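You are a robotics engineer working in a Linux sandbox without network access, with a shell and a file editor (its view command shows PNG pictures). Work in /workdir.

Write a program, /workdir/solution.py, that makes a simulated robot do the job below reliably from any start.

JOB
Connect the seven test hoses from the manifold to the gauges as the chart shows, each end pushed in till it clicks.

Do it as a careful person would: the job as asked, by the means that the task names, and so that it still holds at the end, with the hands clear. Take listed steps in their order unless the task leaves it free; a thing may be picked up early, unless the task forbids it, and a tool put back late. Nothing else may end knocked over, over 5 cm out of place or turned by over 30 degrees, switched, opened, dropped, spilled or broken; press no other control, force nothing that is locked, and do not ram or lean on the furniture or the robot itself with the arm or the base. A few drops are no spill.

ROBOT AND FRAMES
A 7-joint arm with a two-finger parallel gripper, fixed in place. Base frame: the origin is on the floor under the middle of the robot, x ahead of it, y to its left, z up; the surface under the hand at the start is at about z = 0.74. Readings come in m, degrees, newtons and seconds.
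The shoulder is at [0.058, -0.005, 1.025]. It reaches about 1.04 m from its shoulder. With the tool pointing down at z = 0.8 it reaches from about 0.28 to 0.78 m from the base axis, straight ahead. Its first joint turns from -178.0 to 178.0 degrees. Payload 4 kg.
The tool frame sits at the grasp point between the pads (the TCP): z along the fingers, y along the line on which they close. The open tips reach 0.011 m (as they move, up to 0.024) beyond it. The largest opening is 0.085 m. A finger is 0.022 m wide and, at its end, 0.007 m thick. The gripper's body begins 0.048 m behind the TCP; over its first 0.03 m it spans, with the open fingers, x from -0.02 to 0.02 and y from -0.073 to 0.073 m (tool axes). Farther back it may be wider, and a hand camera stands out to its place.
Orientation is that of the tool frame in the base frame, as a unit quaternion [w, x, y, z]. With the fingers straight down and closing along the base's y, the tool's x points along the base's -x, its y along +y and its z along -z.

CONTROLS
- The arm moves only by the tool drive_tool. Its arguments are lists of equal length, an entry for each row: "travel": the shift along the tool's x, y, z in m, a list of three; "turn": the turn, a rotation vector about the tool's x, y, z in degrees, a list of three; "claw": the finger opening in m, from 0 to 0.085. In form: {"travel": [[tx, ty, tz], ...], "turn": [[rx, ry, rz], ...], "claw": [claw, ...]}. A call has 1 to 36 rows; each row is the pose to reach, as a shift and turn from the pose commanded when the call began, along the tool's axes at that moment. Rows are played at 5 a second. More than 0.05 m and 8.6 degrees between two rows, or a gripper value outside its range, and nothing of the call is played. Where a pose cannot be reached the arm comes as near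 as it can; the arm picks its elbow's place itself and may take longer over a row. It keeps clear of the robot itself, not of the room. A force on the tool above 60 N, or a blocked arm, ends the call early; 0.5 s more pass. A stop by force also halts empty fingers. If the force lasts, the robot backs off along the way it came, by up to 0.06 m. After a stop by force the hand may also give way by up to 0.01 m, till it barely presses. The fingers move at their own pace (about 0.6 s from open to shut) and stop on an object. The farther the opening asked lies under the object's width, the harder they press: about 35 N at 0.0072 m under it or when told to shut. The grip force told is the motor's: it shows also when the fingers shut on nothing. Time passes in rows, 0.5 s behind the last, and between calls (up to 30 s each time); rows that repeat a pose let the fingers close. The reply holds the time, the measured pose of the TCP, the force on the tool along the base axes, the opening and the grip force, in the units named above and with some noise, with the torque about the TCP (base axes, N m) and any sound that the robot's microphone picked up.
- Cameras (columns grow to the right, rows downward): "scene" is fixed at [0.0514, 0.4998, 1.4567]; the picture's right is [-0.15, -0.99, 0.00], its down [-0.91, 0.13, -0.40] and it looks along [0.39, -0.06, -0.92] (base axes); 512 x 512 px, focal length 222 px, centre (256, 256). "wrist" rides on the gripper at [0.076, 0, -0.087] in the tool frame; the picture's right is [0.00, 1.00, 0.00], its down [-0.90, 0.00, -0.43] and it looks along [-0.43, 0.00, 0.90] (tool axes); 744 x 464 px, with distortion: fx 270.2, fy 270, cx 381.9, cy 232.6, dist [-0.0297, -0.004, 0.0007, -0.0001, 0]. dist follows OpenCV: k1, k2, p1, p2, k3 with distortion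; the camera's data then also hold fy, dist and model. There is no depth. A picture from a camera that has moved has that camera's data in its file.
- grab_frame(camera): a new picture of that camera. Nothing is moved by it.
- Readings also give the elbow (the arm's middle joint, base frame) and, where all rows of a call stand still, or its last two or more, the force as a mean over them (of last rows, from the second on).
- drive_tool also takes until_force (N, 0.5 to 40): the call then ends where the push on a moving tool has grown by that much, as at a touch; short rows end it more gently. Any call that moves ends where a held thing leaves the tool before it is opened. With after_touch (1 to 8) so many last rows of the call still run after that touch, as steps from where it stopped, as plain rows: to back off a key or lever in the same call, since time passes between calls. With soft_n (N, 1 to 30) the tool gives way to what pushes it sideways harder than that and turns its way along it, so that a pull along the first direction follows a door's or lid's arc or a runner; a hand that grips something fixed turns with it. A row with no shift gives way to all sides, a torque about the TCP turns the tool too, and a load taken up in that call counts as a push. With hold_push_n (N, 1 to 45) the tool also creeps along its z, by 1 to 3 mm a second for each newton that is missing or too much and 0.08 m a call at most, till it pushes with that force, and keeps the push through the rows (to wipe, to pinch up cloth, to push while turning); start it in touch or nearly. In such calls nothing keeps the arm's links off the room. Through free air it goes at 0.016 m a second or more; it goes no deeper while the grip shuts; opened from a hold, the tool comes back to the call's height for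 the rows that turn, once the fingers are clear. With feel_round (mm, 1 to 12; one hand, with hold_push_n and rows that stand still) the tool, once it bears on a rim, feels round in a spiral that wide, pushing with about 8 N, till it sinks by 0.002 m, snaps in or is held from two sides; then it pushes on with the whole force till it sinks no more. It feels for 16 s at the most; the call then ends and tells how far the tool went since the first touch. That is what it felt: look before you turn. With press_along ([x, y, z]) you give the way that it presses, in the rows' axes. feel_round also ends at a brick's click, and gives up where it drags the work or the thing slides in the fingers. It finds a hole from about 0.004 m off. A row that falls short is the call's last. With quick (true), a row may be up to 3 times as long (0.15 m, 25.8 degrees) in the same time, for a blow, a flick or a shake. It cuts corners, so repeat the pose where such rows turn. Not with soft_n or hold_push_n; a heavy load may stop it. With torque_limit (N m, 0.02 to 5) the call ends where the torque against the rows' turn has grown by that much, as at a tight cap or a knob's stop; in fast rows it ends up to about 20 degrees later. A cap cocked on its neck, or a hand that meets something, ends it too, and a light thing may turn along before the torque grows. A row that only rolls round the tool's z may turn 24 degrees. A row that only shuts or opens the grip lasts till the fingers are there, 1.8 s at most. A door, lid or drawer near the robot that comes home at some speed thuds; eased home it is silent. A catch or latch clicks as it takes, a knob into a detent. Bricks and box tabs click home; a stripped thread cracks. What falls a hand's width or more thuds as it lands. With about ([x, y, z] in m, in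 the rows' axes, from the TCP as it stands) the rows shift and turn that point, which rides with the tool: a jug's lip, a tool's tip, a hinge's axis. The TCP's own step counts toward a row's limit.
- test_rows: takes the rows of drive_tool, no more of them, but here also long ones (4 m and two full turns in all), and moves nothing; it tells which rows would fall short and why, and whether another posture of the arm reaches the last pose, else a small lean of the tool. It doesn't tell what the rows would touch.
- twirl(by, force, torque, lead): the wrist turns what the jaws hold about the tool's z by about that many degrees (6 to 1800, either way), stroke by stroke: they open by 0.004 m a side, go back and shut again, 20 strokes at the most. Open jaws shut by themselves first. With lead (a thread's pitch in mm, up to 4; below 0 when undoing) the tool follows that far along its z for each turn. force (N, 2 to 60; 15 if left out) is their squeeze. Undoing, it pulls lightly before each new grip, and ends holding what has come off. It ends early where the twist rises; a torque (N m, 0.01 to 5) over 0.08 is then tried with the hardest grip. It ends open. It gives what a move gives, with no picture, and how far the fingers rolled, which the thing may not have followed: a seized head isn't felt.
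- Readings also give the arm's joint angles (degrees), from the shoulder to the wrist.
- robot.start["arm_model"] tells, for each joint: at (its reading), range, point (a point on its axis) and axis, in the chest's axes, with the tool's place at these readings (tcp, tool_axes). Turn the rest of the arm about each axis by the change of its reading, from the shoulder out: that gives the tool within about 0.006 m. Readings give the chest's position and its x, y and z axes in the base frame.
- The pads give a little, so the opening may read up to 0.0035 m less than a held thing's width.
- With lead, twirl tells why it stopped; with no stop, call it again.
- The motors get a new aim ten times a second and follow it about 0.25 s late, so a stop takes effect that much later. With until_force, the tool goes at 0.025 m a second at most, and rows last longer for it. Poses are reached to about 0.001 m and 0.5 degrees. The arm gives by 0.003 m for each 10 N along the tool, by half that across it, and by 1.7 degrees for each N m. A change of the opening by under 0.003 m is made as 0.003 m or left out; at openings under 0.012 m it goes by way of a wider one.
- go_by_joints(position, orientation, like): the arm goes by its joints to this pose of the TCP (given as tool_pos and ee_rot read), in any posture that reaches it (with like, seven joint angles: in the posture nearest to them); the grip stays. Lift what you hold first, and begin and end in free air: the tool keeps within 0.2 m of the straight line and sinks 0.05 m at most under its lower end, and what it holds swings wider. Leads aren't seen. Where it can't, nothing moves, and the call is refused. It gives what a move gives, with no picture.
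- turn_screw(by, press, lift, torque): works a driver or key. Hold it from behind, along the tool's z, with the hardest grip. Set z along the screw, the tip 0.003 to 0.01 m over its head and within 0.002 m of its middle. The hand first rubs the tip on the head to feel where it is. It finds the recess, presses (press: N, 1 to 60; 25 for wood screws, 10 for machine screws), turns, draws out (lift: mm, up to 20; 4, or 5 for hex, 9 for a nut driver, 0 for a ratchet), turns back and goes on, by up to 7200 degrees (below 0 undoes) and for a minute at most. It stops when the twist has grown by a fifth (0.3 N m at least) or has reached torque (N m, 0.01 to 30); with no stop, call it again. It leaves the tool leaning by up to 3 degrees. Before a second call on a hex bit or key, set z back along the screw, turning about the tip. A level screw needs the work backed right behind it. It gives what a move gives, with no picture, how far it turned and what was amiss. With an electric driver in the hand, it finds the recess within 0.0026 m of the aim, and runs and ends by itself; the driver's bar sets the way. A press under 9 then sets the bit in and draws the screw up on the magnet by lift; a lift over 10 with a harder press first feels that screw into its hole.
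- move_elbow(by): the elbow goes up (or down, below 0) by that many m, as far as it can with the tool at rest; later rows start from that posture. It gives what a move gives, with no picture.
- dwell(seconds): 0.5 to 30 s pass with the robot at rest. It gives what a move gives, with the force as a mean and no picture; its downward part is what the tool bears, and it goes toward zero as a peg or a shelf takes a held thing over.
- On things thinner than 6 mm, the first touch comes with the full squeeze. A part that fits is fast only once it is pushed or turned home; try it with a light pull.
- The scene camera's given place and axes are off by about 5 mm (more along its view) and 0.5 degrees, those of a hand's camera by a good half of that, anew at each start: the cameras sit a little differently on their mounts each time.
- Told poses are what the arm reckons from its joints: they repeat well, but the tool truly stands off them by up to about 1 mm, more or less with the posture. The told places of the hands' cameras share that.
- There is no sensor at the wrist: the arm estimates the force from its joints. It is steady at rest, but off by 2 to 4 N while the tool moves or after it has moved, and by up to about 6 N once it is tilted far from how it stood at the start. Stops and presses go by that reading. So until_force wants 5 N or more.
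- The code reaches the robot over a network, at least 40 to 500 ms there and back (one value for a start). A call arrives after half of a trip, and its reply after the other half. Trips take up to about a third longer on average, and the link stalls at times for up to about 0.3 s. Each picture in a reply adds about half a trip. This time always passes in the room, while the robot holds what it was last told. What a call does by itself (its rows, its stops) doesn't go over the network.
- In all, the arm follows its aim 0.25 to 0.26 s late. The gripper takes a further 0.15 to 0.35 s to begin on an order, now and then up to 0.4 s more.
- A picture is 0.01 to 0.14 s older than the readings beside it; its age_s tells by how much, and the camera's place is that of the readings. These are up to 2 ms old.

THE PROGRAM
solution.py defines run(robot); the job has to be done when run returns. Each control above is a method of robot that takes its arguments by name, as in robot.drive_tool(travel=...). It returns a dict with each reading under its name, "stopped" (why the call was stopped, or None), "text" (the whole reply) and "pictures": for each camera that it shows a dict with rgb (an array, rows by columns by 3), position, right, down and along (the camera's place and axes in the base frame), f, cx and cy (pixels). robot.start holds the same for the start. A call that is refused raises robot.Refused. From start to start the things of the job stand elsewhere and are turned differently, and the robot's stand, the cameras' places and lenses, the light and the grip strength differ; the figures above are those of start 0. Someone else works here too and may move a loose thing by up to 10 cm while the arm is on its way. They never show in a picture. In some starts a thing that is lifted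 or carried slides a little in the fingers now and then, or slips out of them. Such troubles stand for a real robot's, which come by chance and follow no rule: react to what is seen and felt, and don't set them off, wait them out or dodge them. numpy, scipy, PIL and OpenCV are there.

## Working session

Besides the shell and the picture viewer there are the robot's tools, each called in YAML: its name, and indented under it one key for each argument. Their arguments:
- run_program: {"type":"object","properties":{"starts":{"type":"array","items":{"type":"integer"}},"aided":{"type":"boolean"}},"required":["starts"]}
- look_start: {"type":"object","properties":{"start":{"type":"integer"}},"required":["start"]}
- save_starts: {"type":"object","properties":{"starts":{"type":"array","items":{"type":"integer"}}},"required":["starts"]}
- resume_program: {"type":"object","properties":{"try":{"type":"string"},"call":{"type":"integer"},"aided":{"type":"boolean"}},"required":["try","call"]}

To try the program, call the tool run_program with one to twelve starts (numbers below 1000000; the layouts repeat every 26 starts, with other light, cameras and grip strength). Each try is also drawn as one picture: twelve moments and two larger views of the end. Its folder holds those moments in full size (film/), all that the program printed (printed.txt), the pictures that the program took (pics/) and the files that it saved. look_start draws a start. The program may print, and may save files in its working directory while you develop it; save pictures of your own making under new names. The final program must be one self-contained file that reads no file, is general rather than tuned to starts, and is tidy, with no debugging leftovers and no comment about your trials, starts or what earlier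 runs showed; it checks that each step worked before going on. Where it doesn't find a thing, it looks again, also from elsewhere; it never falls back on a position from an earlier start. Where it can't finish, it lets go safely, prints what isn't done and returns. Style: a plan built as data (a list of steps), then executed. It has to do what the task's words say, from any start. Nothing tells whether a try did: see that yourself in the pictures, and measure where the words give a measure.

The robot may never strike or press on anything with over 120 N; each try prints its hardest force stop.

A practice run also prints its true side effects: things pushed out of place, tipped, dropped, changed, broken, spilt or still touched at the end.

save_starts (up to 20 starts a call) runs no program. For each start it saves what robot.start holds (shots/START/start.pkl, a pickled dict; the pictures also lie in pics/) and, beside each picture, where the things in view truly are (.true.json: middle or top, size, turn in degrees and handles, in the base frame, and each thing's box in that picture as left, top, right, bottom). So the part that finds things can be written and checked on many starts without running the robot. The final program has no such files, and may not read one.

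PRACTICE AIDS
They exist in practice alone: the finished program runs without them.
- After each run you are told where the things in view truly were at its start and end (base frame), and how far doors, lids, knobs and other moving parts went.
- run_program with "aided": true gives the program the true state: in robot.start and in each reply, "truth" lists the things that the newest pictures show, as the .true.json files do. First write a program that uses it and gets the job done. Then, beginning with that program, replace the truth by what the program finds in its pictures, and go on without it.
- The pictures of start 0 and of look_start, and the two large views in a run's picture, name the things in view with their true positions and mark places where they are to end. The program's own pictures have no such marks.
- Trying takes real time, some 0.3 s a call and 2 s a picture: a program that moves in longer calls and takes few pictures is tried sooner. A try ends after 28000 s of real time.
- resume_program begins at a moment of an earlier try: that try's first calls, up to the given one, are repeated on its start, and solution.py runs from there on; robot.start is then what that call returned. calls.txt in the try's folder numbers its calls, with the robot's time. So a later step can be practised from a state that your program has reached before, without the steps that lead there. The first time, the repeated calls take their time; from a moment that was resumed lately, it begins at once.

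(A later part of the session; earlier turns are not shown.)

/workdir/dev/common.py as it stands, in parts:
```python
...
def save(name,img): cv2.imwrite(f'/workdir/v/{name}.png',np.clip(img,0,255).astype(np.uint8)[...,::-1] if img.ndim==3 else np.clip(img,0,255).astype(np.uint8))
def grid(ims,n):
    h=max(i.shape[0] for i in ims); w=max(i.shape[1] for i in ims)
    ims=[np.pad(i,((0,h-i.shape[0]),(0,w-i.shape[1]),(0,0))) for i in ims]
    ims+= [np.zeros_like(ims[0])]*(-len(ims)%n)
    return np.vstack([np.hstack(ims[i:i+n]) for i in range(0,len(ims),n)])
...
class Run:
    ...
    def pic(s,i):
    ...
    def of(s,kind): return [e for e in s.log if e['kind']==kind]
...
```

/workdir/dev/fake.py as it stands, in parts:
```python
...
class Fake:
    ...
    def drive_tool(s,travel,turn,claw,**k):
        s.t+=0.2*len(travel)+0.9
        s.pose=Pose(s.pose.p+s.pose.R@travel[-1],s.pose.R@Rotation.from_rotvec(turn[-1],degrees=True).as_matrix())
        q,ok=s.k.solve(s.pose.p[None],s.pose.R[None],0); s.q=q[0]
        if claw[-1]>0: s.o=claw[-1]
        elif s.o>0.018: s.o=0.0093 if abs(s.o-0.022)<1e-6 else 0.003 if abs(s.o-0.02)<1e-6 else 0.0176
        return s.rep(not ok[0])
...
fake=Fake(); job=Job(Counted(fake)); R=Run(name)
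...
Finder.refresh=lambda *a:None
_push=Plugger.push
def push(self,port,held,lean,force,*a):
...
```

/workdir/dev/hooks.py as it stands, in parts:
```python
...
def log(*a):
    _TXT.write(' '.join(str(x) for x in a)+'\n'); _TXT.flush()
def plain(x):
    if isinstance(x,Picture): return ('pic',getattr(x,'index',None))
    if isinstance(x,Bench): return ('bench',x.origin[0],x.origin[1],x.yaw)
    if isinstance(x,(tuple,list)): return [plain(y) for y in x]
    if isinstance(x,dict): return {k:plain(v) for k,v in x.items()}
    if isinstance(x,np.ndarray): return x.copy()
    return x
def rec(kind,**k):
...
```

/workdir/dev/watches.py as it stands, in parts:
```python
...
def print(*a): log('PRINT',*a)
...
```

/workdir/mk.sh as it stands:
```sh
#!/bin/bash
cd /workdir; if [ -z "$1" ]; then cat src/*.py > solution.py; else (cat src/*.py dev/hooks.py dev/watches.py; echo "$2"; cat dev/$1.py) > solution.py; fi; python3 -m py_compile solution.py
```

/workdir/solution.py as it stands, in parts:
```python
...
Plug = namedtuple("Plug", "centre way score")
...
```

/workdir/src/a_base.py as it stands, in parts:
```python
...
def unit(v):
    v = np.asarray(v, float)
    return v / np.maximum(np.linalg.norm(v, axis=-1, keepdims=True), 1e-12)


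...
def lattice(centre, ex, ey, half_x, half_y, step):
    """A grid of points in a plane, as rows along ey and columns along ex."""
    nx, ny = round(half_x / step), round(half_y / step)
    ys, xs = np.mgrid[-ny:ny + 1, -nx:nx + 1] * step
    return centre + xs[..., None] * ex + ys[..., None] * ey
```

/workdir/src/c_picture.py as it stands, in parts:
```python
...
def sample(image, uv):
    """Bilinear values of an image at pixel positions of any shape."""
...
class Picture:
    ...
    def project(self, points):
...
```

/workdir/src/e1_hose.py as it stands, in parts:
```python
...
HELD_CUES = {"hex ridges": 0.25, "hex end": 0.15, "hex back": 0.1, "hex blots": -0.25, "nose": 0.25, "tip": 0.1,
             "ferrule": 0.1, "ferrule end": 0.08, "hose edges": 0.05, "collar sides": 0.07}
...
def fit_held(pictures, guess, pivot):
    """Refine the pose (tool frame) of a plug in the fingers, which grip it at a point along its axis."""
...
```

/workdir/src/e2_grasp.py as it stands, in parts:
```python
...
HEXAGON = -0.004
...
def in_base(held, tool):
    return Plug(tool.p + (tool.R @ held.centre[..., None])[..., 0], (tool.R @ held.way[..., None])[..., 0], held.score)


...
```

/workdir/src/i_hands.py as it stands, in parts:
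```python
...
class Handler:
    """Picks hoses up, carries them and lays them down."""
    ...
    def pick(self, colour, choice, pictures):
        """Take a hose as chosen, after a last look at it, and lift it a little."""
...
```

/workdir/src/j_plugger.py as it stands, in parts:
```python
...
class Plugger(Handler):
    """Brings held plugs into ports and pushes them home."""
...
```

View /workdir/v/m.png

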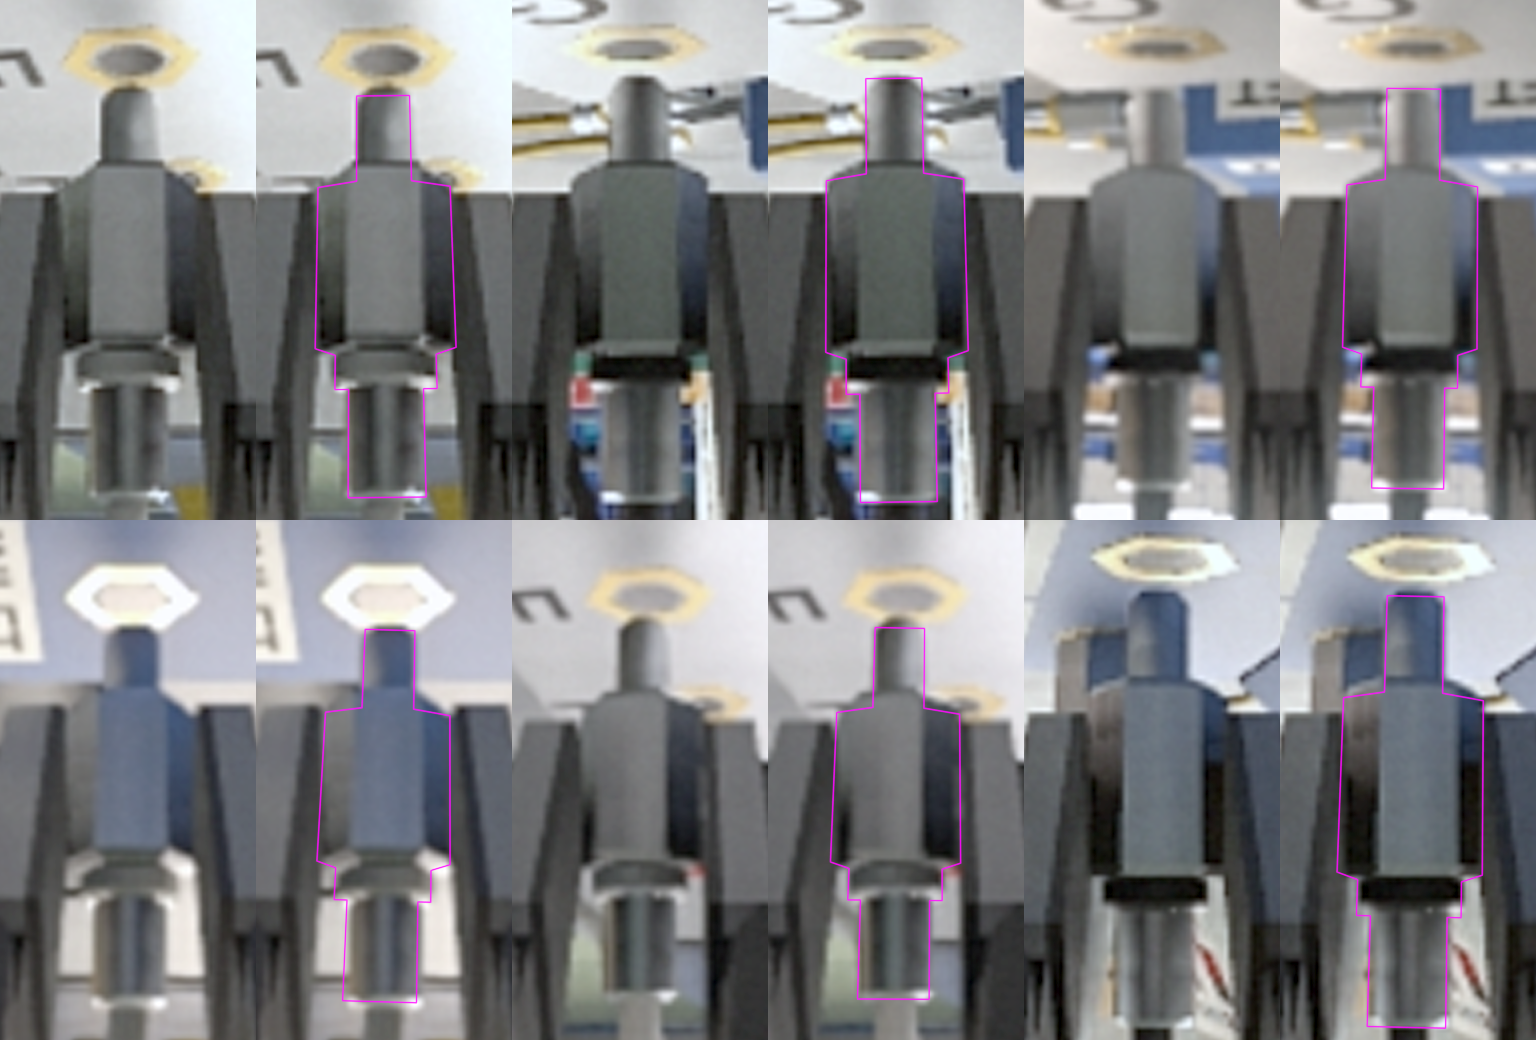

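```bash
cd /workdir && export OMP_NUM_THREADS=1 OPENBLAS_NUM_THREADS=1 && cat > dev/t_held2.py <<'E'
exec(open('/workdir/dev/common.py').read())
D=[]
for n in ('022_start0','022_start15','022_start14','022_start20'):
    R=Run(n); last=None
    for e in R.of('fit_held'):
        if last is None or e['call']-last>25: g=Plug(*e['args'][1])
        last=e['call']; D.append((n[4:],e['call'],R.pic(e['args'][0][0]),g))
base=dict(HELD_CUES)
for drop in (None,'hex back','tip','ferrule end','hex end'):
    HELD_CUES.clear(); HELD_CUES.update({k:v for k,v in base.items() if k!=drop})
    print('%-12s'%drop,' '.join('%5.1f'%np.degrees(np.arctan2(*fit_held([p],g,HEXAGON).way[[0,2]])) for n,c,p,g in D))
print(' '*12,' '.join('%5d'%c for n,c,p,g in D))
# profile along the near side
ims=[]
for n,c,p,g in D:
    h=in_base(g,p.tool); side=unit(np.cross(h.way,h.centre-p.position)); 
    G=lattice(h.centre,side,h.way,0.011,0.034,0.0001); im=sample(p.rgb,p.project(G)); ims.append(255*(np.clip(im,0,255)/255)**0.6)
save('m',grid(ims[::2],7))
E
python3 dev/t_held2.py
```

```text
None          38.5  38.4  40.3  39.7  50.2  48.2  49.0  48.7  40.3  40.4  35.6  35.6  52.5  52.7  48.4  39.9  39.9  36.5  36.1
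hex back      38.6  38.1  38.2  39.1  43.3  47.2  47.0  47.6  40.4  40.4  35.4  35.2  52.5  52.7  44.7  39.7  40.1  35.3  35.4
tip           36.9  35.9  41.8  43.0  51.2  50.6  48.6  52.6  38.9  40.2  36.2  40.2  52.4  53.4  51.2  38.0  38.9  35.8  35.5
ferrule end   39.1  38.8  40.3  40.7  43.1  48.2  49.0  48.9  40.4  40.4  34.6  35.4  52.5  53.2  46.6  44.5  43.8  37.3  36.6
hex end       37.9  37.6  40.3  39.5  49.1  48.5  49.1  50.5  40.3  40.2  35.3  35.6  52.1  52.8  50.3  40.4  40.1  36.8  36.3
                51    53    92    94   137   139   185   187    51    53    98   100   244   246   265    51    53    51    53
```

View /workdir/v/m.png

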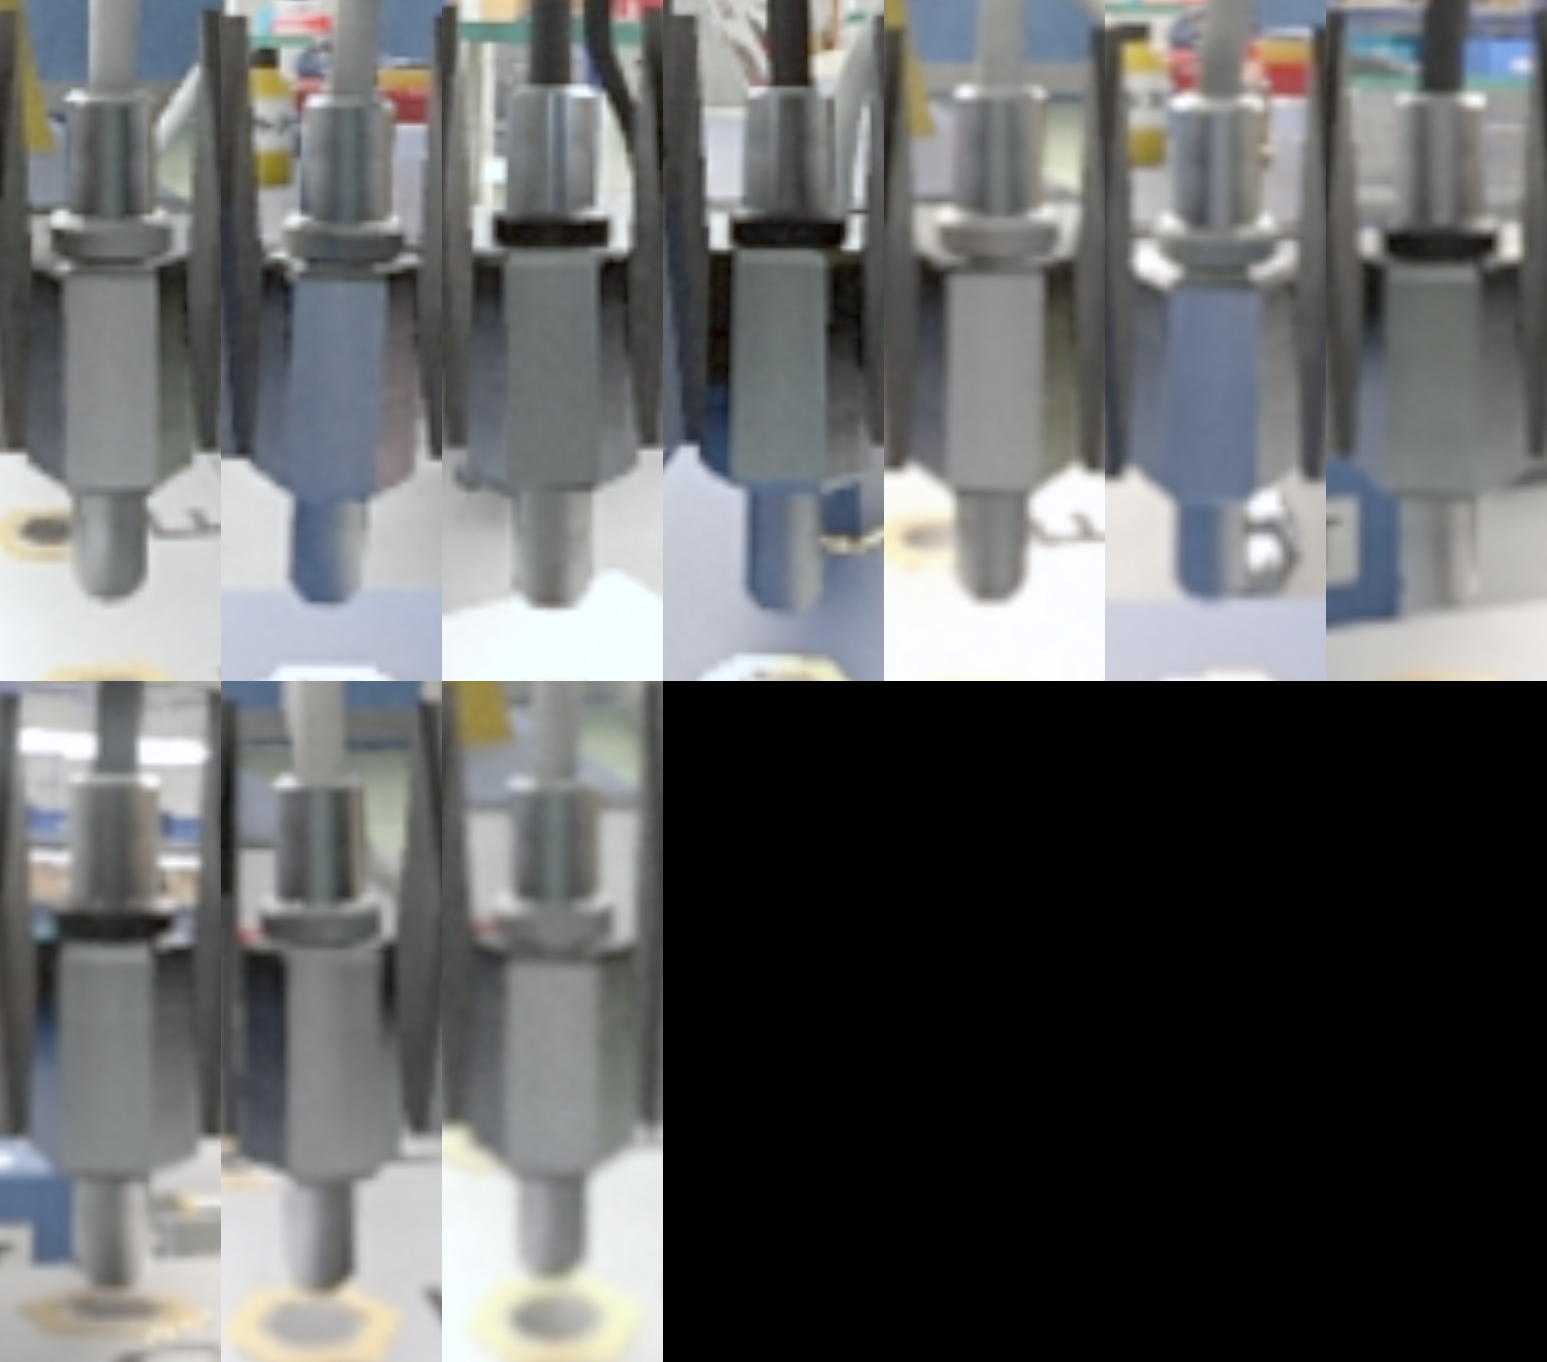

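```bash
cd /workdir && export OMP_NUM_THREADS=1 OPENBLAS_NUM_THREADS=1; for r in 015_start2 015_start15 016_start6 016_start12 016_start18 016_start20 016_start23 016_start25; do echo $r; done | xargs -P2 -I{} sh -c 'python3 dev/fake.py {} 2>&1 | tail -3 | sed "s/^/{} /"; grep -E "connections|PRINT|FAILED|^!" /tmp/fake{}/log.txt | cut -c1-220 | head -8; grep -c resting_place /tmp/fake{}/log.txt'
```

```text
015_start15 seated 12 t 1361.6 calls 675
< 2 connections 0.0s {'blue': ['orange']} white black yellow orange red green blue
PRINT plug the yellow hose into C: the fingers did not get hold of the yellow hose
PRINT plug the yellow hose into C: the fingers did not get hold of the yellow hose
PRINT plug the yellow hose into C: the fingers did not get hold of the yellow hose
PRINT plug the yellow hose into C: the fingers did not get hold of the yellow hose
PRINT plug the yellow hose into C: the fingers did not get hold of the yellow hose
===== FAILED plug the yellow hose into C
PRINT plug the yellow hose into TOOL: the fingers did not get hold of the yellow hose
7
015_start2 seated 12 t 1384.1 calls 688
< 2 connections 0.0s {'red': ['orange'], 'blue': ['orange']} white black yellow orange red green blue
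PRINT plug the orange hose into F: the fingers did not get hold of the orange hose
PRINT plug the orange hose into F: the fingers did not get hold of the orange hose
PRINT plug the orange hose into F: the fingers did not get hold of the orange hose
PRINT plug the orange hose into F: the fingers did not get hold of the orange hose
PRINT plug the orange hose into F: the fingers did not get hold of the orange hose
===== FAILED plug the orange hose into F
PRINT plug the orange hose into PILOT: the fingers did not get hold of the orange hose
6
016_start6 seated 12 t 1208.9 calls 613
< 2 connections 0.0s {} white black yellow orange red green blue
PRINT plug the green hose into D: the fingers did not get hold of the green hose
PRINT plug the green hose into D: the fingers did not get hold of the green hose
PRINT plug the green hose into D: the fingers did not get hold of the green hose
PRINT plug the green hose into D: the fingers did not get hold of the green hose
PRINT plug the green hose into D: the fingers did not get hold of the green hose
===== FAILED plug the green hose into D
PRINT plug the green hose into LOW: the fingers did not get hold of the green hose
4
016_start18 seated 13 t 1497.4 calls 753
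< 2 connections 0.0s {'orange': ['green']} red green orange yellow black white blue
!544 drive 1059.8 4 q [2, 54, -51, 121, -40, -11, -82] (-78.2 -14.0 72.8) F [0, 0, 0] o 0.0176 0  ['out of reach'] 
PRINT plug the blue hose into B: the hand was stopped or fell short
!584 drive 1149.7 4 q [2, 54, -51, 121, -40, -11, -82] (-78.2 -14.0 72.8) F [0, 0, 0] o 0.0176 0  ['out of reach'] 
PRINT plug the blue hose into B: the hand was stopped or fell short
!624 drive 1233.1 4 q [2, 54, -51, 121, -40, -11, -82] (-78.2 -14.0 72.8) F [0, 0, 0] o 0.0176 0  ['out of reach'] 
PRINT plug the blue hose into B: the hand was stopped or fell short
!664 drive 1317.6 4 q [2, 54, -51, 121, -40, -11, -82] (-78.2 -14.0 72.8) F [0, 0, 0] o 0.0176 0  ['out of reach'] 
10
016_start20 seated 14 t 1273.8 calls 642
< 2 connections 0.0s {} white black yellow orange red green blue
8
016_start23 seated 14 t 1150.4 calls 589
< 2 connections 0.0s {'blue': ['orange']} white black yellow orange red green blue
5
016_start12 seated 8 t 1465.1 calls 733
< 2 connections 0.0s {'red': ['blue'], 'blue': ['orange'], 'white': ['yellow'], 'black': ['yellow']} yellow black white orange red green blue
PRINT plug the yellow hose into C: the fingers did not get hold of the yellow hose
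PRINT plug the yellow hose into C: the fingers did not get hold of the yellow hose
PRINT plug the yellow hose into C: the fingers did not get hold of the yellow hose
PRINT plug the yellow hose into C: the fingers did not get hold of the yellow hose
PRINT plug the yellow hose into C: the fingers did not get hold of the yellow hose
===== FAILED plug the yellow hose into C
PRINT plug the yellow hose into TOOL: the fingers did not get hold of the yellow hose
1
016_start25 seated 14 t 1242.2 calls 619
< 2 connections 0.0s {'red': ['black']} white black yellow orange red green blue
7
```

```bash
cd /workdir && python3 - <<'E'
s=open('dev/fake.py').read()
s=s.replace("elif s.o>0.018: s.o=0.0093 if abs(s.o-0.022)<1e-6 else 0.003 if abs(s.o-0.02)<1e-6 else 0.0176","elif s.o>0.0177: s.o=0.0093 if abs(s.o-0.022)<1e-6 else 0.003 if s.thin else 0.0176")
s=s.replace("_push=Plugger.push","_pick=Handler.pick\ndef pick(self,c,ch,P): fake.thin=ch.along is not None; return _pick(self,c,ch,P)\nHandler.pick=pick\n_push=Plugger.push")
open('dev/fake.py','w').write(s)
E
./mk.sh full "TMAX=1500"
```

```text
(no output)
```

run_program:
  starts: [0,14,20,12,2]
  aided: true

```text
start 0: the program crashed; ended at 78 s after 33 calls; force stops 0; side effects: none; picture: runs/026_start0/film.png
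truly, at the start (base frame, m): red test hose middle [0.469, 0.242, 0.743]; red hose plug middle [0.378, 0.301, 0.747], turned 126.0 degrees; red hose plug middle [0.406, 0.33, 0.747], turned 141.0 degrees; blue test hose middle [0.013, 0.634, 0.743]; blue hose plug middle [0.079, 0.549, 0.747], turned 139.0 degrees; blue hose plug middle [0.106, 0.58, 0.747], turned 147.0 degrees; yellow test hose middle [0.691, 0.388, 0.743]; yellow hose plug middle [0.593, 0.433, 0.747], turned 148.0 degrees; yellow hose plug middle [0.616, 0.466, 0.747], turned 145.0 degrees; green test hose middle [0.14, 0.784, 0.744]; green hose plug middle [0.229, 0.724, 0.748], turned -22.0 degrees; green hose plug middle [0.248, 0.761, 0.747], turned 175.0 degrees; white test hose middle [0.533, 0.184, 0.745]; white hose plug middle [0.432, 0.217, 0.747], turned 90.0 degrees; white hose plug middle [0.448, 0.25, 0.748], turned -27.0 degrees; orange test hose middle [0.155, 0.73, 0.745]
truly, at the end (base frame, m): red test hose middle [0.469, 0.242, 0.743]; red hose plug middle [0.378, 0.301, 0.747], turned 126.0 degrees; red hose plug middle [0.406, 0.33, 0.747], turned 141.0 degrees; blue test hose middle [0.013, 0.634, 0.743]; blue hose plug middle [0.079, 0.549, 0.747], turned 139.0 degrees; blue hose plug middle [0.106, 0.58, 0.747], turned 147.0 degrees; yellow test hose middle [0.691, 0.388, 0.743]; yellow hose plug middle [0.593, 0.433, 0.747], turned 148.0 degrees; yellow hose plug middle [0.616, 0.466, 0.747], turned 145.0 degrees; green test hose middle [0.14, 0.784, 0.744]; green hose plug middle [0.229, 0.724, 0.748], turned -22.0 degrees; green hose plug middle [0.248, 0.761, 0.747], turned 175.0 degrees; white test hose middle [0.533, 0.184, 0.745]; white hose plug middle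 [0.432, 0.217, 0.747], turned 90.0 degrees; white hose plug middle [0.448, 0.25, 0.748], turned -27.0 degrees; orange test hose middle [0.155, 0.73, 0.745]
EXC _pickle.PicklingError: Can't pickle <class '<run_path>.Job'>: import of module '<run_path>' failed
seated 0 t 77.5 calls 33
Traceback (most recent call last):
  File "solution.py", line 1802, in run
    guarded(go)
    ~~~~~~~^^^^
  File "solution.py", line 1783, in guarded
    dump()
    ~~~~^^
  File "solution.py", line 1667, in dump
    def dump(): _pk.dump(LOG,open('log.pkl','wb'))
                ~~~~~~~~^^^^^^^^^^^^^^^^^^^^^^^^^^
_pickle.PicklingError: Can't pickle <class '<run_path>.Job'>: import of module '<run_path>' failed

start 14: the program crashed; ended at 68 s after 33 calls; force stops 0; side effects: none; picture: runs/026_start14/film.png
truly, at the start (base frame, m): red test hose middle [0.612, 0.074, 0.743]; red hose plug middle [0.548, 0.162, 0.747], turned 119.0 degrees; red hose plug middle [0.585, 0.177, 0.747], turned 119.0 degrees; blue test hose middle [0.092, 0.524, 0.743]; blue hose plug middle [0.158, 0.439, 0.747], turned 139.0 degrees; blue hose plug middle [0.184, 0.469, 0.747], turned 146.0 degrees; yellow test hose middle [0.81, 0.201, 0.743]; yellow hose plug middle [0.717, 0.255, 0.747], turned 143.0 degrees; yellow hose plug middle [0.743, 0.285, 0.747], turned 139.0 degrees; green test hose middle [0.257, 0.693, 0.743]; green hose plug middle [0.289, 0.589, 0.747], turned 121.0 degrees; green hose plug middle [0.324, 0.608, 0.747], turned 116.0 degrees; white test hose middle [0.592, -0.019, 0.743]; white hose plug middle [0.508, 0.047, 0.747], turned 129.0 degrees; white hose plug middle [0.537, 0.074, 0.747], turned 128.0 degrees; orange test hose middle [0.172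, 0.482, 0.745]
truly, at the end (base frame, m): red test hose middle [0.612, 0.074, 0.743]; red hose plug middle [0.548, 0.162, 0.747], turned 119.0 degrees; red hose plug middle [0.585, 0.177, 0.747], turned 119.0 degrees; blue test hose middle [0.092, 0.524, 0.743]; blue hose plug middle [0.158, 0.439, 0.747], turned 139.0 degrees; blue hose plug middle [0.184, 0.469, 0.747], turned 146.0 degrees; yellow test hose middle [0.81, 0.201, 0.743]; yellow hose plug middle [0.717, 0.255, 0.747], turned 143.0 degrees; yellow hose plug middle [0.743, 0.285, 0.747], turned 139.0 degrees; green test hose middle [0.257, 0.693, 0.743]; green hose plug middle [0.289, 0.589, 0.747], turned 121.0 degrees; green hose plug middle [0.324, 0.608, 0.747], turned 116.0 degrees; white test hose middle [0.592, -0.019, 0.743]; white hose plug middle [0.508, 0.047, 0.747], turned 129.0 degrees; white hose plug middle [0.537, 0.074, 0.747], turned 128.0 degrees; orange test hose middle [0.172, 0.482, 0.745]
EXC _pickle.PicklingError: Can't pickle <class '<run_path>.Job'>: import of module '<run_path>' failed
seated 0 t 68.0 calls 33
Traceback (most recent call last):
  File "solution.py", line 1802, in run
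    guarded(go)
    ~~~~~~~^^^^
  File "solution.py", line 1783, in guarded
    dump()
    ~~~~^^
  File "solution.py", line 1667, in dump
    def dump(): _pk.dump(LOG,open('log.pkl','wb'))
                ~~~~~~~~^^^^^^^^^^^^^^^^^^^^^^^^^^
_pickle.PicklingError: Can't pickle <class '<run_path>.Job'>: import of module '<run_path>' failed

start 20: the program crashed; ended at 66 s after 33 calls; force stops 0; side effects: none; picture: runs/026_start20/film.png
truly, at the start (base frame, m): red test hose middle [0.407, -0.342, 0.743]; red hose plug middle [0.399, -0.234, 0.747], turned 80.0 degrees; red hose plug middle [0.438, -0.238, 0.747], turned 74.0 degrees; blue test hose middle [0.352, 0.201, 0.743]; blue hose plug middle [0.333, 0.095, 0.747], turned 90.0 degrees; blue hose plug middle [0.373, 0.095, 0.747], turned 98.0 degrees; yellow test hose middle [0.581, -0.379, 0.743]; yellow hose plug middle [0.584, -0.271, 0.747], turned 81.0 degrees; yellow hose plug middle [0.623, -0.28, 0.747], turned 78.0 degrees; green test hose middle [0.61, 0.299, 0.743]; green hose plug middle [0.545, 0.213, 0.747], turned 67.0 degrees; green hose plug middle [0.581, 0.195, 0.747], turned 62.0 degrees; white test hose middle [0.268, -0.284, 0.743]; white hose plug middle [0.299, -0.182, 0.747], turned 62.0 degrees; white hose plug middle [0.335, -0.2, 0.747], turned 27.0 degrees; orange test hose middle [0.492, 0.293, 0.743]
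truly, at the end (base frame, m): red test hose middle [0.407, -0.342, 0.743]; red hose plug middle [0.399, -0.234, 0.747], turned 80.0 degrees; red hose plug middle [0.438, -0.238, 0.747], turned 74.0 degrees; blue test hose middle [0.352, 0.201, 0.743]; blue hose plug middle [0.333, 0.095, 0.747], turned 90.0 degrees; yellow test hose middle [0.581, -0.379, 0.743]; yellow hose plug middle [0.584, -0.271, 0.747], turned 81.0 degrees; yellow hose plug middle [0.623, -0.28, 0.747], turned 78.0 degrees; green test hose middle [0.61, 0.299, 0.743]; green hose plug middle [0.545, 0.213, 0.747], turned 67.0 degrees; green hose plug middle [0.581, 0.195, 0.747], turned 62.0 degrees; white test hose middle [0.268, -0.284, 0.743]; white hose plug middle [0.299, -0.182, 0.747], turned 62.0 degrees; white hose plug middle [0.335, -0.2, 0.747], turned 27.0 degrees; orange test hose middle [0.492, 0.293, 0.743]; orange hose plug middle [0.444, 0.196, 0.747], turned 77.0 degrees
EXC _pickle.PicklingError: Can't pickle <class '<run_path>.Job'>: import of module '<run_path>' failed
seated 0 t 65.7 calls 33
Traceback (most recent call last):
  File "solution.py", line 1802, in run
    guarded(go)
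    ~~~~~~~^^^^
  File "solution.py", line 1783, in guarded
    dump()
    ~~~~^^
  File "solution.py", line 1667, in dump
    def dump(): _pk.dump(LOG,open('log.pkl','wb'))
                ~~~~~~~~^^^^^^^^^^^^^^^^^^^^^^^^^^
_pickle.PicklingError: Can't pickle <class '<run_path>.Job'>: import of module '<run_path>' failed

start 12: the program crashed; ended at 77 s after 33 calls; force stops 0; side effects: none; picture: runs/026_start12/film.png
truly, at the start (base frame, m): red test hose middle [0.687, 0.182, 0.743]; red hose plug middle [0.604, 0.252, 0.747], turned 126.0 degrees; red hose plug middle [0.635, 0.277, 0.747], turned 120.0 degrees; blue test hose middle [0.331, 0.595, 0.743]; blue hose plug middle [0.415, 0.532, 0.747], turned 162.0 degrees; blue hose plug middle [0.429, 0.552, 0.747], turned 156.0 degrees; yellow test hose middle [0.687, 0.312, 0.749]; yellow hose plug middle [0.602, 0.382, 0.747], turned 78.0 degrees; green test hose middle [0.341, 0.737, 0.745]; green hose plug middle [0.399, 0.654, 0.748], turned -65.0 degrees; green hose plug middle [0.425, 0.671, 0.747], turned -13.0 degrees; white test hose middle [0.582, 0.092, 0.743]; white hose plug middle [0.511, 0.172, 0.747], turned 123.0 degrees; white hose plug middle [0.545, 0.193, 0.747], turned 116.0 degrees; orange test hose middle [0.237, 0.662, 0.744]; orange hose plug middle [0.318, 0.588, 0.748], turned -34.0 degrees
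truly, at the end (base frame, m): red test hose middle [0.687, 0.182, 0.743]; red hose plug middle [0.604, 0.252, 0.747], turned 126.0 degrees; red hose plug middle [0.635, 0.277, 0.747], turned 120.0 degrees; blue test hose middle [0.331, 0.595, 0.743]; blue hose plug middle [0.415, 0.532, 0.747], turned 162.0 degrees; blue hose plug middle [0.429, 0.552, 0.747], turned 156.0 degrees; yellow test hose middle [0.687, 0.312, 0.749]; yellow hose plug middle [0.592, 0.344, 0.747], turned -146.0 degrees; yellow hose plug middle [0.602, 0.382, 0.747], turned 78.0 degrees; green test hose middle [0.341, 0.737, 0.745]; green hose plug middle [0.399, 0.654, 0.748], turned -65.0 degrees; green hose plug middle [0.425, 0.671, 0.747], turned -13.0 degrees; white test hose middle [0.582, 0.092, 0.743]; white hose plug middle [0.545, 0.193, 0.747], turned 116.0 degrees; orange test hose middle [0.237, 0.662, 0.744]; orange hose plug middle [0.318, 0.588, 0.748], turned -34.0 degrees
EXC _pickle.PicklingError: Can't pickle <class '<run_path>.Job'>: import of module '<run_path>' failed
seated 0 t 76.3 calls 33
Traceback (most recent call last):
  File "solution.py", line 1802, in run
    guarded(go)
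    ~~~~~~~^^^^
  File "solution.py", line 1783, in guarded
    dump()
    ~~~~^^
  File "solution.py", line 1667, in dump
    def dump(): _pk.dump(LOG,open('log.pkl','wb'))
                ~~~~~~~~^^^^^^^^^^^^^^^^^^^^^^^^^^
_pickle.PicklingError: Can't pickle <class '<run_path>.Job'>: import of module '<run_path>' failed

start 2: the program crashed; ended at 82 s after 33 calls; force stops 0; side effects: none; picture: runs/026_start2/film.png
truly, at the start (base frame, m): red test hose middle [0.421, -0.27, 0.745]; red hose plug middle [0.397, -0.164, 0.747], turned 63.0 degrees; red hose plug middle [0.438, -0.163, 0.748], turned -89.0 degrees; blue test hose middle [0.286, 0.357, 0.743]; blue hose plug middle [0.323, 0.256, 0.747], turned 123.0 degrees; blue hose plug middle [0.357, 0.276, 0.747], turned 131.0 degrees; yellow test hose middle [0.563, -0.288, 0.743]; yellow hose plug middle [0.573, -0.18, 0.747], turned 76.0 degrees; yellow hose plug middle [0.612, -0.192, 0.747], turned 75.0 degrees; green test hose middle [0.561, 0.375, 0.743]; green hose plug middle [0.597, 0.273, 0.747], turned 124.0 degrees; green hose plug middle [0.632, 0.293, 0.747], turned 119.0 degrees; white test hose middle [0.283, -0.265, 0.743]; white hose plug middle [0.296, -0.158, 0.747], turned 76.0 degrees; white hose plug middle [0.334, -0.17, 0.747], turned 69.0 degrees; orange test hose middle [0.48, 0.299, 0.743]
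truly, at the end (base frame, m): red test hose middle [0.421, -0.27, 0.745]; red hose plug middle [0.397, -0.164, 0.747], turned 63.0 degrees; red hose plug middle [0.438, -0.163, 0.748], turned -89.0 degrees; blue test hose middle [0.286, 0.357, 0.743]; blue hose plug middle [0.323, 0.256, 0.747], turned 123.0 degrees; blue hose plug middle [0.357, 0.276, 0.747], turned 131.0 degrees; yellow test hose middle [0.563, -0.288, 0.743]; yellow hose plug middle [0.573, -0.18, 0.747], turned 76.0 degrees; yellow hose plug middle [0.612, -0.192, 0.747], turned 75.0 degrees; green test hose middle [0.561, 0.375, 0.743]; green hose plug middle [0.597, 0.273, 0.747], turned 124.0 degrees; white test hose middle [0.283, -0.265, 0.743]; white hose plug middle [0.296, -0.158, 0.747], turned 76.0 degrees; white hose plug middle [0.334, -0.17, 0.747], turned 69.0 degrees; orange test hose middle [0.48, 0.299, 0.743]; orange hose plug middle [0.457, 0.193, 0.747], turned 91.0 degrees
EXC _pickle.PicklingError: Can't pickle <class '<run_path>.Job'>: import of module '<run_path>' failed
seated 0 t 81.2 calls 33
Traceback (most recent call last):
  File "solution.py", line 1802, in run
    guarded(go)
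    ~~~~~~~^^^^
  File "solution.py", line 1783, in guarded
    dump()
    ~~~~^^
  File "solution.py", line 1667, in dump
    def dump(): _pk.dump(LOG,open('log.pkl','wb'))
                ~~~~~~~~^^^^^^^^^^^^^^^^^^^^^^^^^^
_pickle.PicklingError: Can't pickle <class '<run_path>.Job'>: import of module '<run_path>' failed
```

```bash
cd /workdir && export OMP_NUM_THREADS=1 OPENBLAS_NUM_THREADS=1 && python3 - <<'E'
s=open('dev/hooks.py').read()
s=s.replace("    if isinstance(x,np.ndarray): return x.copy()\n    return x","    if isinstance(x,np.ndarray): return x.copy()\n    return x if x is None or isinstance(x,(int,float,str,set,np.generic)) else str(type(x))")
open('dev/hooks.py','w').write(s)
E
echo "assert b'__main__' not in open('log.pkl','rb').read()" >> dev/fake.py; python3 dev/fake.py 016_start12; ./mk.sh full "TMAX=1500"
```

```text
seated 14 t 1229.5 calls 626
```

run_program:
  starts: [0,14,20,12,2]
  aided: true

```text
start 0: the program ran to its end; ended at 1820 s after 917 calls; force stops 1, the hardest at 60 N; side effects: none; picture: runs/027_start0/film.png
truly, at the start (base frame, m): red test hose middle [0.469, 0.242, 0.743]; red hose plug middle [0.378, 0.301, 0.747], turned 126.0 degrees; red hose plug middle [0.406, 0.33, 0.747], turned 141.0 degrees; blue test hose middle [0.013, 0.634, 0.743]; blue hose plug middle [0.079, 0.549, 0.747], turned 139.0 degrees; blue hose plug middle [0.106, 0.58, 0.747], turned 147.0 degrees; yellow test hose middle [0.691, 0.388, 0.743]; yellow hose plug middle [0.593, 0.433, 0.747], turned 148.0 degrees; yellow hose plug middle [0.616, 0.466, 0.747], turned 145.0 degrees; green test hose middle [0.14, 0.784, 0.744]; green hose plug middle [0.229, 0.724, 0.748], turned -22.0 degrees; green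 hose plug middle [0.248, 0.761, 0.747], turned 175.0 degrees; white test hose middle [0.533, 0.184, 0.745]; white hose plug middle [0.432, 0.217, 0.747], turned 90.0 degrees; white hose plug middle [0.448, 0.25, 0.748], turned -27.0 degrees; orange test hose middle [0.155, 0.73, 0.745]
truly, at the end (base frame, m): red test hose middle [0.16, 0.504, 0.784]; red hose plug middle [0.229, 0.576, 0.795], turned -139.0 degrees; red hose plug middle [0.216, 0.381, 0.747], turned 57.0 degrees; blue test hose middle [0.013, 0.634, 0.743]; blue hose plug middle [0.079, 0.549, 0.747], turned 139.0 degrees; blue hose plug middle [0.106, 0.579, 0.747], turned 69.0 degrees; yellow test hose middle [0.376, 0.541, 0.803]; yellow hose plug middle [0.449, 0.541, 0.795], turned -125.0 degrees; green test hose middle [0.126, 0.73, 0.743]; green hose plug middle [0.18, 0.613, 0.748], turned 126.0 degrees; green hose plug middle [0.248, 0.76, 0.747], turned -153.0 degrees; white test hose middle [0.426, 0.466, 0.834]; white hose plug middle [0.357, 0.449, 0.795], turned -52.0 degrees; white hose plug middle [0.512, 0.478, 0.795], turned -169.0 degrees; orange test hose middle [0.45, 0.474, 0.849]; orange hose plug middle [0.389, 0.417, 0.795], turned -169.0 degrees
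seated 9 t 1820.3 calls 917

start 14: the program ran to its end; ended at 1677 s after 952 calls; force stops 0; side effects: none; picture: runs/027_start14/film.png
truly, at the start (base frame, m): red test hose middle [0.612, 0.074, 0.743]; red hose plug middle [0.548, 0.162, 0.747], turned 119.0 degrees; red hose plug middle [0.585, 0.177, 0.747], turned 119.0 degrees; blue test hose middle [0.092, 0.524, 0.743]; blue hose plug middle [0.158, 0.439, 0.747], turned 139.0 degrees; blue hose plug middle [0.184, 0.469, 0.747], turned 146.0 degrees; yellow test hose middle [0.81, 0.201, 0.743]; yellow hose plug middle [0.717, 0.255, 0.747], turned 143.0 degrees; yellow hose plug middle [0.743, 0.285, 0.747], turned 139.0 degrees; green test hose middle [0.257, 0.693, 0.743]; green hose plug middle [0.289, 0.589, 0.747], turned 121.0 degrees; green hose plug middle [0.324, 0.608, 0.747], turned 116.0 degrees; white test hose middle [0.592, -0.019, 0.743]; white hose plug middle [0.508, 0.047, 0.747], turned 129.0 degrees; white hose plug middle [0.537, 0.074, 0.747], turned 128.0 degrees; orange test hose middle [0.172, 0.482, 0.745]
truly, at the end (base frame, m): red test hose middle [0.615, 0.074, 0.743]; red hose plug middle [0.559, 0.165, 0.747], turned 105.0 degrees; red hose plug middle [0.592, 0.181, 0.747], turned 113.0 degrees; blue test hose middle [0.092, 0.524, 0.743]; yellow test hose middle [0.465, 0.385, 0.822]; yellow hose plug middle [0.364, 0.371, 0.795], turned 82.0 degrees; yellow hose plug middle [0.519, 0.4, 0.795], turned -134.0 degrees; green hose plug middle [0.324, 0.608, 0.747], turned 116.0 degrees; white test hose middle [0.52, 0.287, 0.818]; white hose plug middle [0.583, 0.336, 0.795], turned -8.0 degrees; white hose plug middle [0.428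, 0.308, 0.795], turned -59.0 degrees; orange test hose middle [0.516, 0.191, 0.839]; orange hose plug middle [0.532, 0.143, 0.75], turned 98.0 degrees; orange hose plug middle [0.46, 0.276, 0.795], turned -12.0 degrees; black test hose middle [0.523, 0.205, 0.814]; black hose plug middle [0.491, 0.244, 0.796], turned 96.0 degrees
seated 6 t 1676.9 calls 952

start 20: the program ran to its end; ended at 1510 s after 960 calls; force stops 0; side effects: none; picture: runs/027_start20/film.png
truly, at the start (base frame, m): red test hose middle [0.407, -0.342, 0.743]; red hose plug middle [0.399, -0.234, 0.747], turned 80.0 degrees; red hose plug middle [0.438, -0.238, 0.747], turned 74.0 degrees; blue test hose middle [0.352, 0.201, 0.743]; blue hose plug middle [0.333, 0.095, 0.747], turned 90.0 degrees; blue hose plug middle [0.373, 0.095, 0.747], turned 98.0 degrees; yellow test hose middle [0.581, -0.379, 0.743]; yellow hose plug middle [0.584, -0.271, 0.747], turned 81.0 degrees; yellow hose plug middle [0.623, -0.28, 0.747], turned 78.0 degrees; green test hose middle [0.61, 0.299, 0.743]; green hose plug middle [0.545, 0.213, 0.747], turned 67.0 degrees; green hose plug middle [0.581, 0.195, 0.747], turned 62.0 degrees; white test hose middle [0.268, -0.284, 0.743]; white hose plug middle [0.299, -0.182, 0.747], turned 62.0 degrees; white hose plug middle [0.335, -0.2, 0.747], turned 27.0 degrees; orange test hose middle [0.492, 0.293, 0.743]
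truly, at the end (base frame, m): red test hose middle [0.412, -0.342, 0.743]; red hose plug middle [0.41, -0.235, 0.748], turned 84.0 degrees; red hose plug middle [0.438, -0.238, 0.747], turned 82.0 degrees; blue test hose middle [0.352, 0.201, 0.743]; blue hose plug middle [0.333, 0.095, 0.747], turned 90.0 degrees; blue hose plug middle [0.373, 0.095, 0.747], turned 98.0 degrees; yellow test hose middle [0.477, -0.039, 0.842]; yellow hose plug middle [0.42, 0.005, 0.795], turned -100.0 degrees; yellow hose plug middle [0.55, -0.085, 0.795], turned 83.0 degrees; green test hose middle [0.61, 0.299, 0.743]; white test hose middle [0.48, -0.145, 0.793]; white hose plug middle [0.55, -0.175, 0.795], turned -53.0 degrees; white hose plug middle [0.42, -0.084, 0.795], turned -100.0 degrees; orange test hose middle [0.46, -0.016, 0.814]; orange hose plug middle [0.381, -0.035, 0.751], turned 31.0 degrees; orange hose plug middle [0.55, -0.04, 0.795], turned 133.0 degrees
seated 7 t 1510.4 calls 960

start 12: the program ran to its end; ended at 1549 s after 771 calls; force stops 0; side effects: none; picture: runs/027_start12/film.png
truly, at the start (base frame, m): red test hose middle [0.687, 0.182, 0.743]; red hose plug middle [0.604, 0.252, 0.747], turned 126.0 degrees; red hose plug middle [0.635, 0.277, 0.747], turned 120.0 degrees; blue test hose middle [0.331, 0.595, 0.743]; blue hose plug middle [0.415, 0.532, 0.747], turned 162.0 degrees; blue hose plug middle [0.429, 0.552, 0.747], turned 156.0 degrees; yellow test hose middle [0.687, 0.312, 0.749]; yellow hose plug middle [0.602, 0.382, 0.747], turned 78.0 degrees; green test hose middle [0.341, 0.737, 0.745]; green hose plug middle [0.399, 0.654, 0.748], turned -65.0 degrees; green hose plug middle [0.425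, 0.671, 0.747], turned -13.0 degrees; white test hose middle [0.582, 0.092, 0.743]; white hose plug middle [0.511, 0.172, 0.747], turned 123.0 degrees; white hose plug middle [0.545, 0.193, 0.747], turned 116.0 degrees; orange test hose middle [0.237, 0.662, 0.744]; orange hose plug middle [0.318, 0.588, 0.748], turned -34.0 degrees
truly, at the end (base frame, m): red test hose middle [0.687, 0.181, 0.743]; red hose plug middle [0.607, 0.252, 0.747], turned 110.0 degrees; red hose plug middle [0.635, 0.277, 0.747], turned 117.0 degrees; blue test hose middle [0.331, 0.595, 0.743]; blue hose plug middle [0.415, 0.532, 0.747], turned 166.0 degrees; blue hose plug middle [0.429, 0.552, 0.747], turned 158.0 degrees; yellow test hose middle [0.543, 0.432, 0.82]; yellow hose plug middle [0.59, 0.47, 0.795], turned -173.0 degrees; yellow hose plug middle [0.435, 0.442, 0.795], turned 99.0 degrees; green test hose middle [0.341, 0.737, 0.745]; green hose plug middle [0.399, 0.654, 0.748], turned -65.0 degrees; green hose plug middle [0.425, 0.671, 0.747], turned -13.0 degrees; white test hose middle [0.569, 0.433, 0.854]; white hose plug middle [0.499, 0.379, 0.795], turned -4.0 degrees; white hose plug middle [0.654, 0.406, 0.795], turned 79.0 degrees; orange test hose middle [0.238, 0.663, 0.744]
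seated 6 t 1548.5 calls 771

start 2: the program ran to its end; ended at 1819 s after 820 calls; force stops 0; side effects: none; picture: runs/027_start2/film.png
truly, at the start (base frame, m): red test hose middle [0.421, -0.27, 0.745]; red hose plug middle [0.397, -0.164, 0.747], turned 63.0 degrees; red hose plug middle [0.438, -0.163, 0.748], turned -89.0 degrees; blue test hose middle [0.286, 0.357, 0.743]; blue hose plug middle [0.323, 0.256, 0.747], turned 123.0 degrees; blue hose plug middle [0.357, 0.276, 0.747], turned 131.0 degrees; yellow test hose middle [0.563, -0.288, 0.743]; yellow hose plug middle [0.573, -0.18, 0.747], turned 76.0 degrees; yellow hose plug middle [0.612, -0.192, 0.747], turned 75.0 degrees; green test hose middle [0.561, 0.375, 0.743]; green hose plug middle [0.597, 0.273, 0.747], turned 124.0 degrees; green hose plug middle [0.632, 0.293, 0.747], turned 119.0 degrees; white test hose middle [0.283, -0.265, 0.743]; white hose plug middle [0.296, -0.158, 0.747], turned 76.0 degrees; white hose plug middle [0.334, -0.17, 0.747], turned 69.0 degrees; orange test hose middle [0.48, 0.299, 0.743]
truly, at the end (base frame, m): red test hose middle [0.492, -0.224, 0.743]; red hose plug middle [0.404, -0.158, 0.747], turned -89.0 degrees; blue test hose middle [0.286, 0.357, 0.743]; blue hose plug middle [0.323, 0.256, 0.747], turned 123.0 degrees; blue hose plug middle [0.357, 0.276, 0.747], turned 131.0 degrees; yellow test hose middle [0.486, 0.028, 0.806]; green test hose middle [0.561, 0.375, 0.743]; green hose plug middle [0.597, 0.273, 0.747], turned 123.0 degrees; white test hose middle [0.481, -0.047, 0.794]; orange test hose middle [0.406, -0.112, 0.808]; orange hose plug middle [0.363, -0.225, 0.748], turned -118.0 degrees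; black test hose middle [0.456, -0.016, 0.814]
seated 7 t 1818.7 calls 820
```

```bash
cd /workdir && cat > lg.sh <<'E'
#!/bin/bash
grep -vE "PIC|^[0-9]+ (drive|go_by|dwell)" $(ls -d /workdir/runs/$1*|tail -1)/log.txt | cut -c1-${2:-190}
E
for s in 0 14 20 12 2; do echo "#### $s"; ./lg.sh 027_start$s 130 | grep -E "=====|PRINT|^!" | grep -vE "clear the way|snap" | sed 's/plug the //; s/hose into //' | cut -c1-100; done
```

```text
#### 0
===== 2 t=1 find the bench
===== 13 t=27 find the hoses
===== 33 t=82 white E
===== 82 t=182 white INLET
PRINT white INLET: the fingers did not get hold of the white hose
===== 186 t=398 black G
===== 247 t=501 black RETURN
===== 309 t=612 yellow C
===== 379 t=750 yellow TOOL
PRINT yellow TOOL: the arm was stopped on its way
!394 drive 786.8 2 q [81, 67, -7, 29, 13, 101, 9] (-195.0 -25.0 124.1) F [5.5, -11.1, -3.5] o 0.0035
PRINT yellow TOOL: the fingers did not get hold of the yellow hose
PRINT yellow TOOL: the fingers did not get hold of the yellow hose
PRINT yellow TOOL: the fingers did not get hold of the yellow hose
!482 go_by 1011.2 0 q [76, 55, 0, 50, 3, 85, -3] (-142.3 -19.4 136.9) F [-3.3, -1.4, 0.4] o 0.0032 3
===== 549 t=1126 orange F
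!560 go_by 1153.1 0 q [79, 49, -1, 54, 7, 71, -140] (-198.3 21.5 170.9) F [-2.1, -1.5, 4.5] o 0.0 28
PRINT orange F: the arm was stopped on its way
===== 679 t=1369 orange PILOT
===== 725 t=1472 red A
!823 drive 1630.6 3 q [78, 42, -12, 109, 100, 33, 48] (-134.8 -7.4 89.3) F [-1.2, -4.8, 2.1] o 0.009
PRINT red A: the hand was stopped or fell short
!824 drive 1631.8 2 q [77, 38, -13, 109, 93, 33, 55] (-135.1 -7.9 120.1) F [-1.2, -1.4, 0.1] o 0.009
PRINT red A: the fingers did not get hold of the red hose
#### 14
===== 2 t=1 find the bench
===== 13 t=19 find the hoses
===== 33 t=68 white E
===== 79 t=154 white INLET
===== 132 t=242 black G
===== 202 t=340 black RETURN
PRINT black RETURN: the plug did not stay in port RETURN
!239 go_by 401.8 0 q [14, 39, 0, 57, -22, 86, 77] (186.7 65.8 285.2) F [-2.1, 1.0, -0.5] o 0.0304 0.
PRINT black RETURN: the plug did not find port RETURN
PRINT black RETURN: no plug of the black hose can be taken
PRINT black RETURN: the plug did not find port RETURN
PRINT black RETURN: no plug of the black hose can be taken
===== FAILED black RETURN
PRINT Not done: could not black RETURN.
===== 742 t=1297 yellow C
===== 809 t=1417 yellow TOOL
===== 854 t=1495 orange F
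!864 drive 1517.8 2 q [81, 62, -17, 75, 43, 92, -161] (-169.2 -78.4 65.0) F [0.4, -0.3, -0.2] o 0.0 
PRINT orange F: the hand was stopped or fell short
PRINT orange F: the plug sticks at the mouth of port F
#### 20
===== 2 t=1 find the bench
===== 13 t=19 find the hoses
===== 33 t=66 white E
===== 73 t=142 white INLET
===== 150 t=261 black G
===== 202 t=341 black RETURN
===== 286 t=501 yellow C
===== 330 t=570 yellow TOOL
===== 384 t=675 orange F
PRINT orange F: the plug sticks at the mouth of port F
PRINT orange F: the plug is no longer held well
PRINT orange F: the plug did not find port F
PRINT orange F: the plug did not find port F
PRINT orange F: the plug sticks at the mouth of port F
===== FAILED orange F
PRINT Not done: could not orange F.
===== 918 t=1442 orange PILOT
#### 12
===== 2 t=1 find the bench
===== 13 t=25 find the hoses
===== 33 t=75 yellow C
PRINT yellow C: the fingers came down on something
===== 111 t=253 yellow TOOL
PRINT yellow TOOL: the plug did not find port TOOL
===== 291 t=575 black G
===== 392 t=778 black RETURN
===== 487 t=963 white E
===== 532 t=1046 white INLET
PRINT white INLET: the fingers came down on something
PRINT white INLET: the plug did not stay in port INLET
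#### 2
===== 2 t=1 find the bench
===== 13 t=19 find the hoses
===== 33 t=66 white E
===== 73 t=142 white INLET
===== 150 t=261 black G
===== 202 t=341 black RETURN
===== 286 t=501 yellow C
===== 330 t=570 yellow TOOL
===== 384 t=675 orange F
PRINT orange F: the plug sticks at the mouth of port F
PRINT orange F: the plug is no longer held well
PRINT orange F: the plug did not find port F
PRINT orange F: the plug did not find port F
PRINT orange F: the plug sticks at the mouth of port F
===== FAILED orange F
PRINT Not done: could not orange F.
===== 918 t=1442 orange PILOT
```

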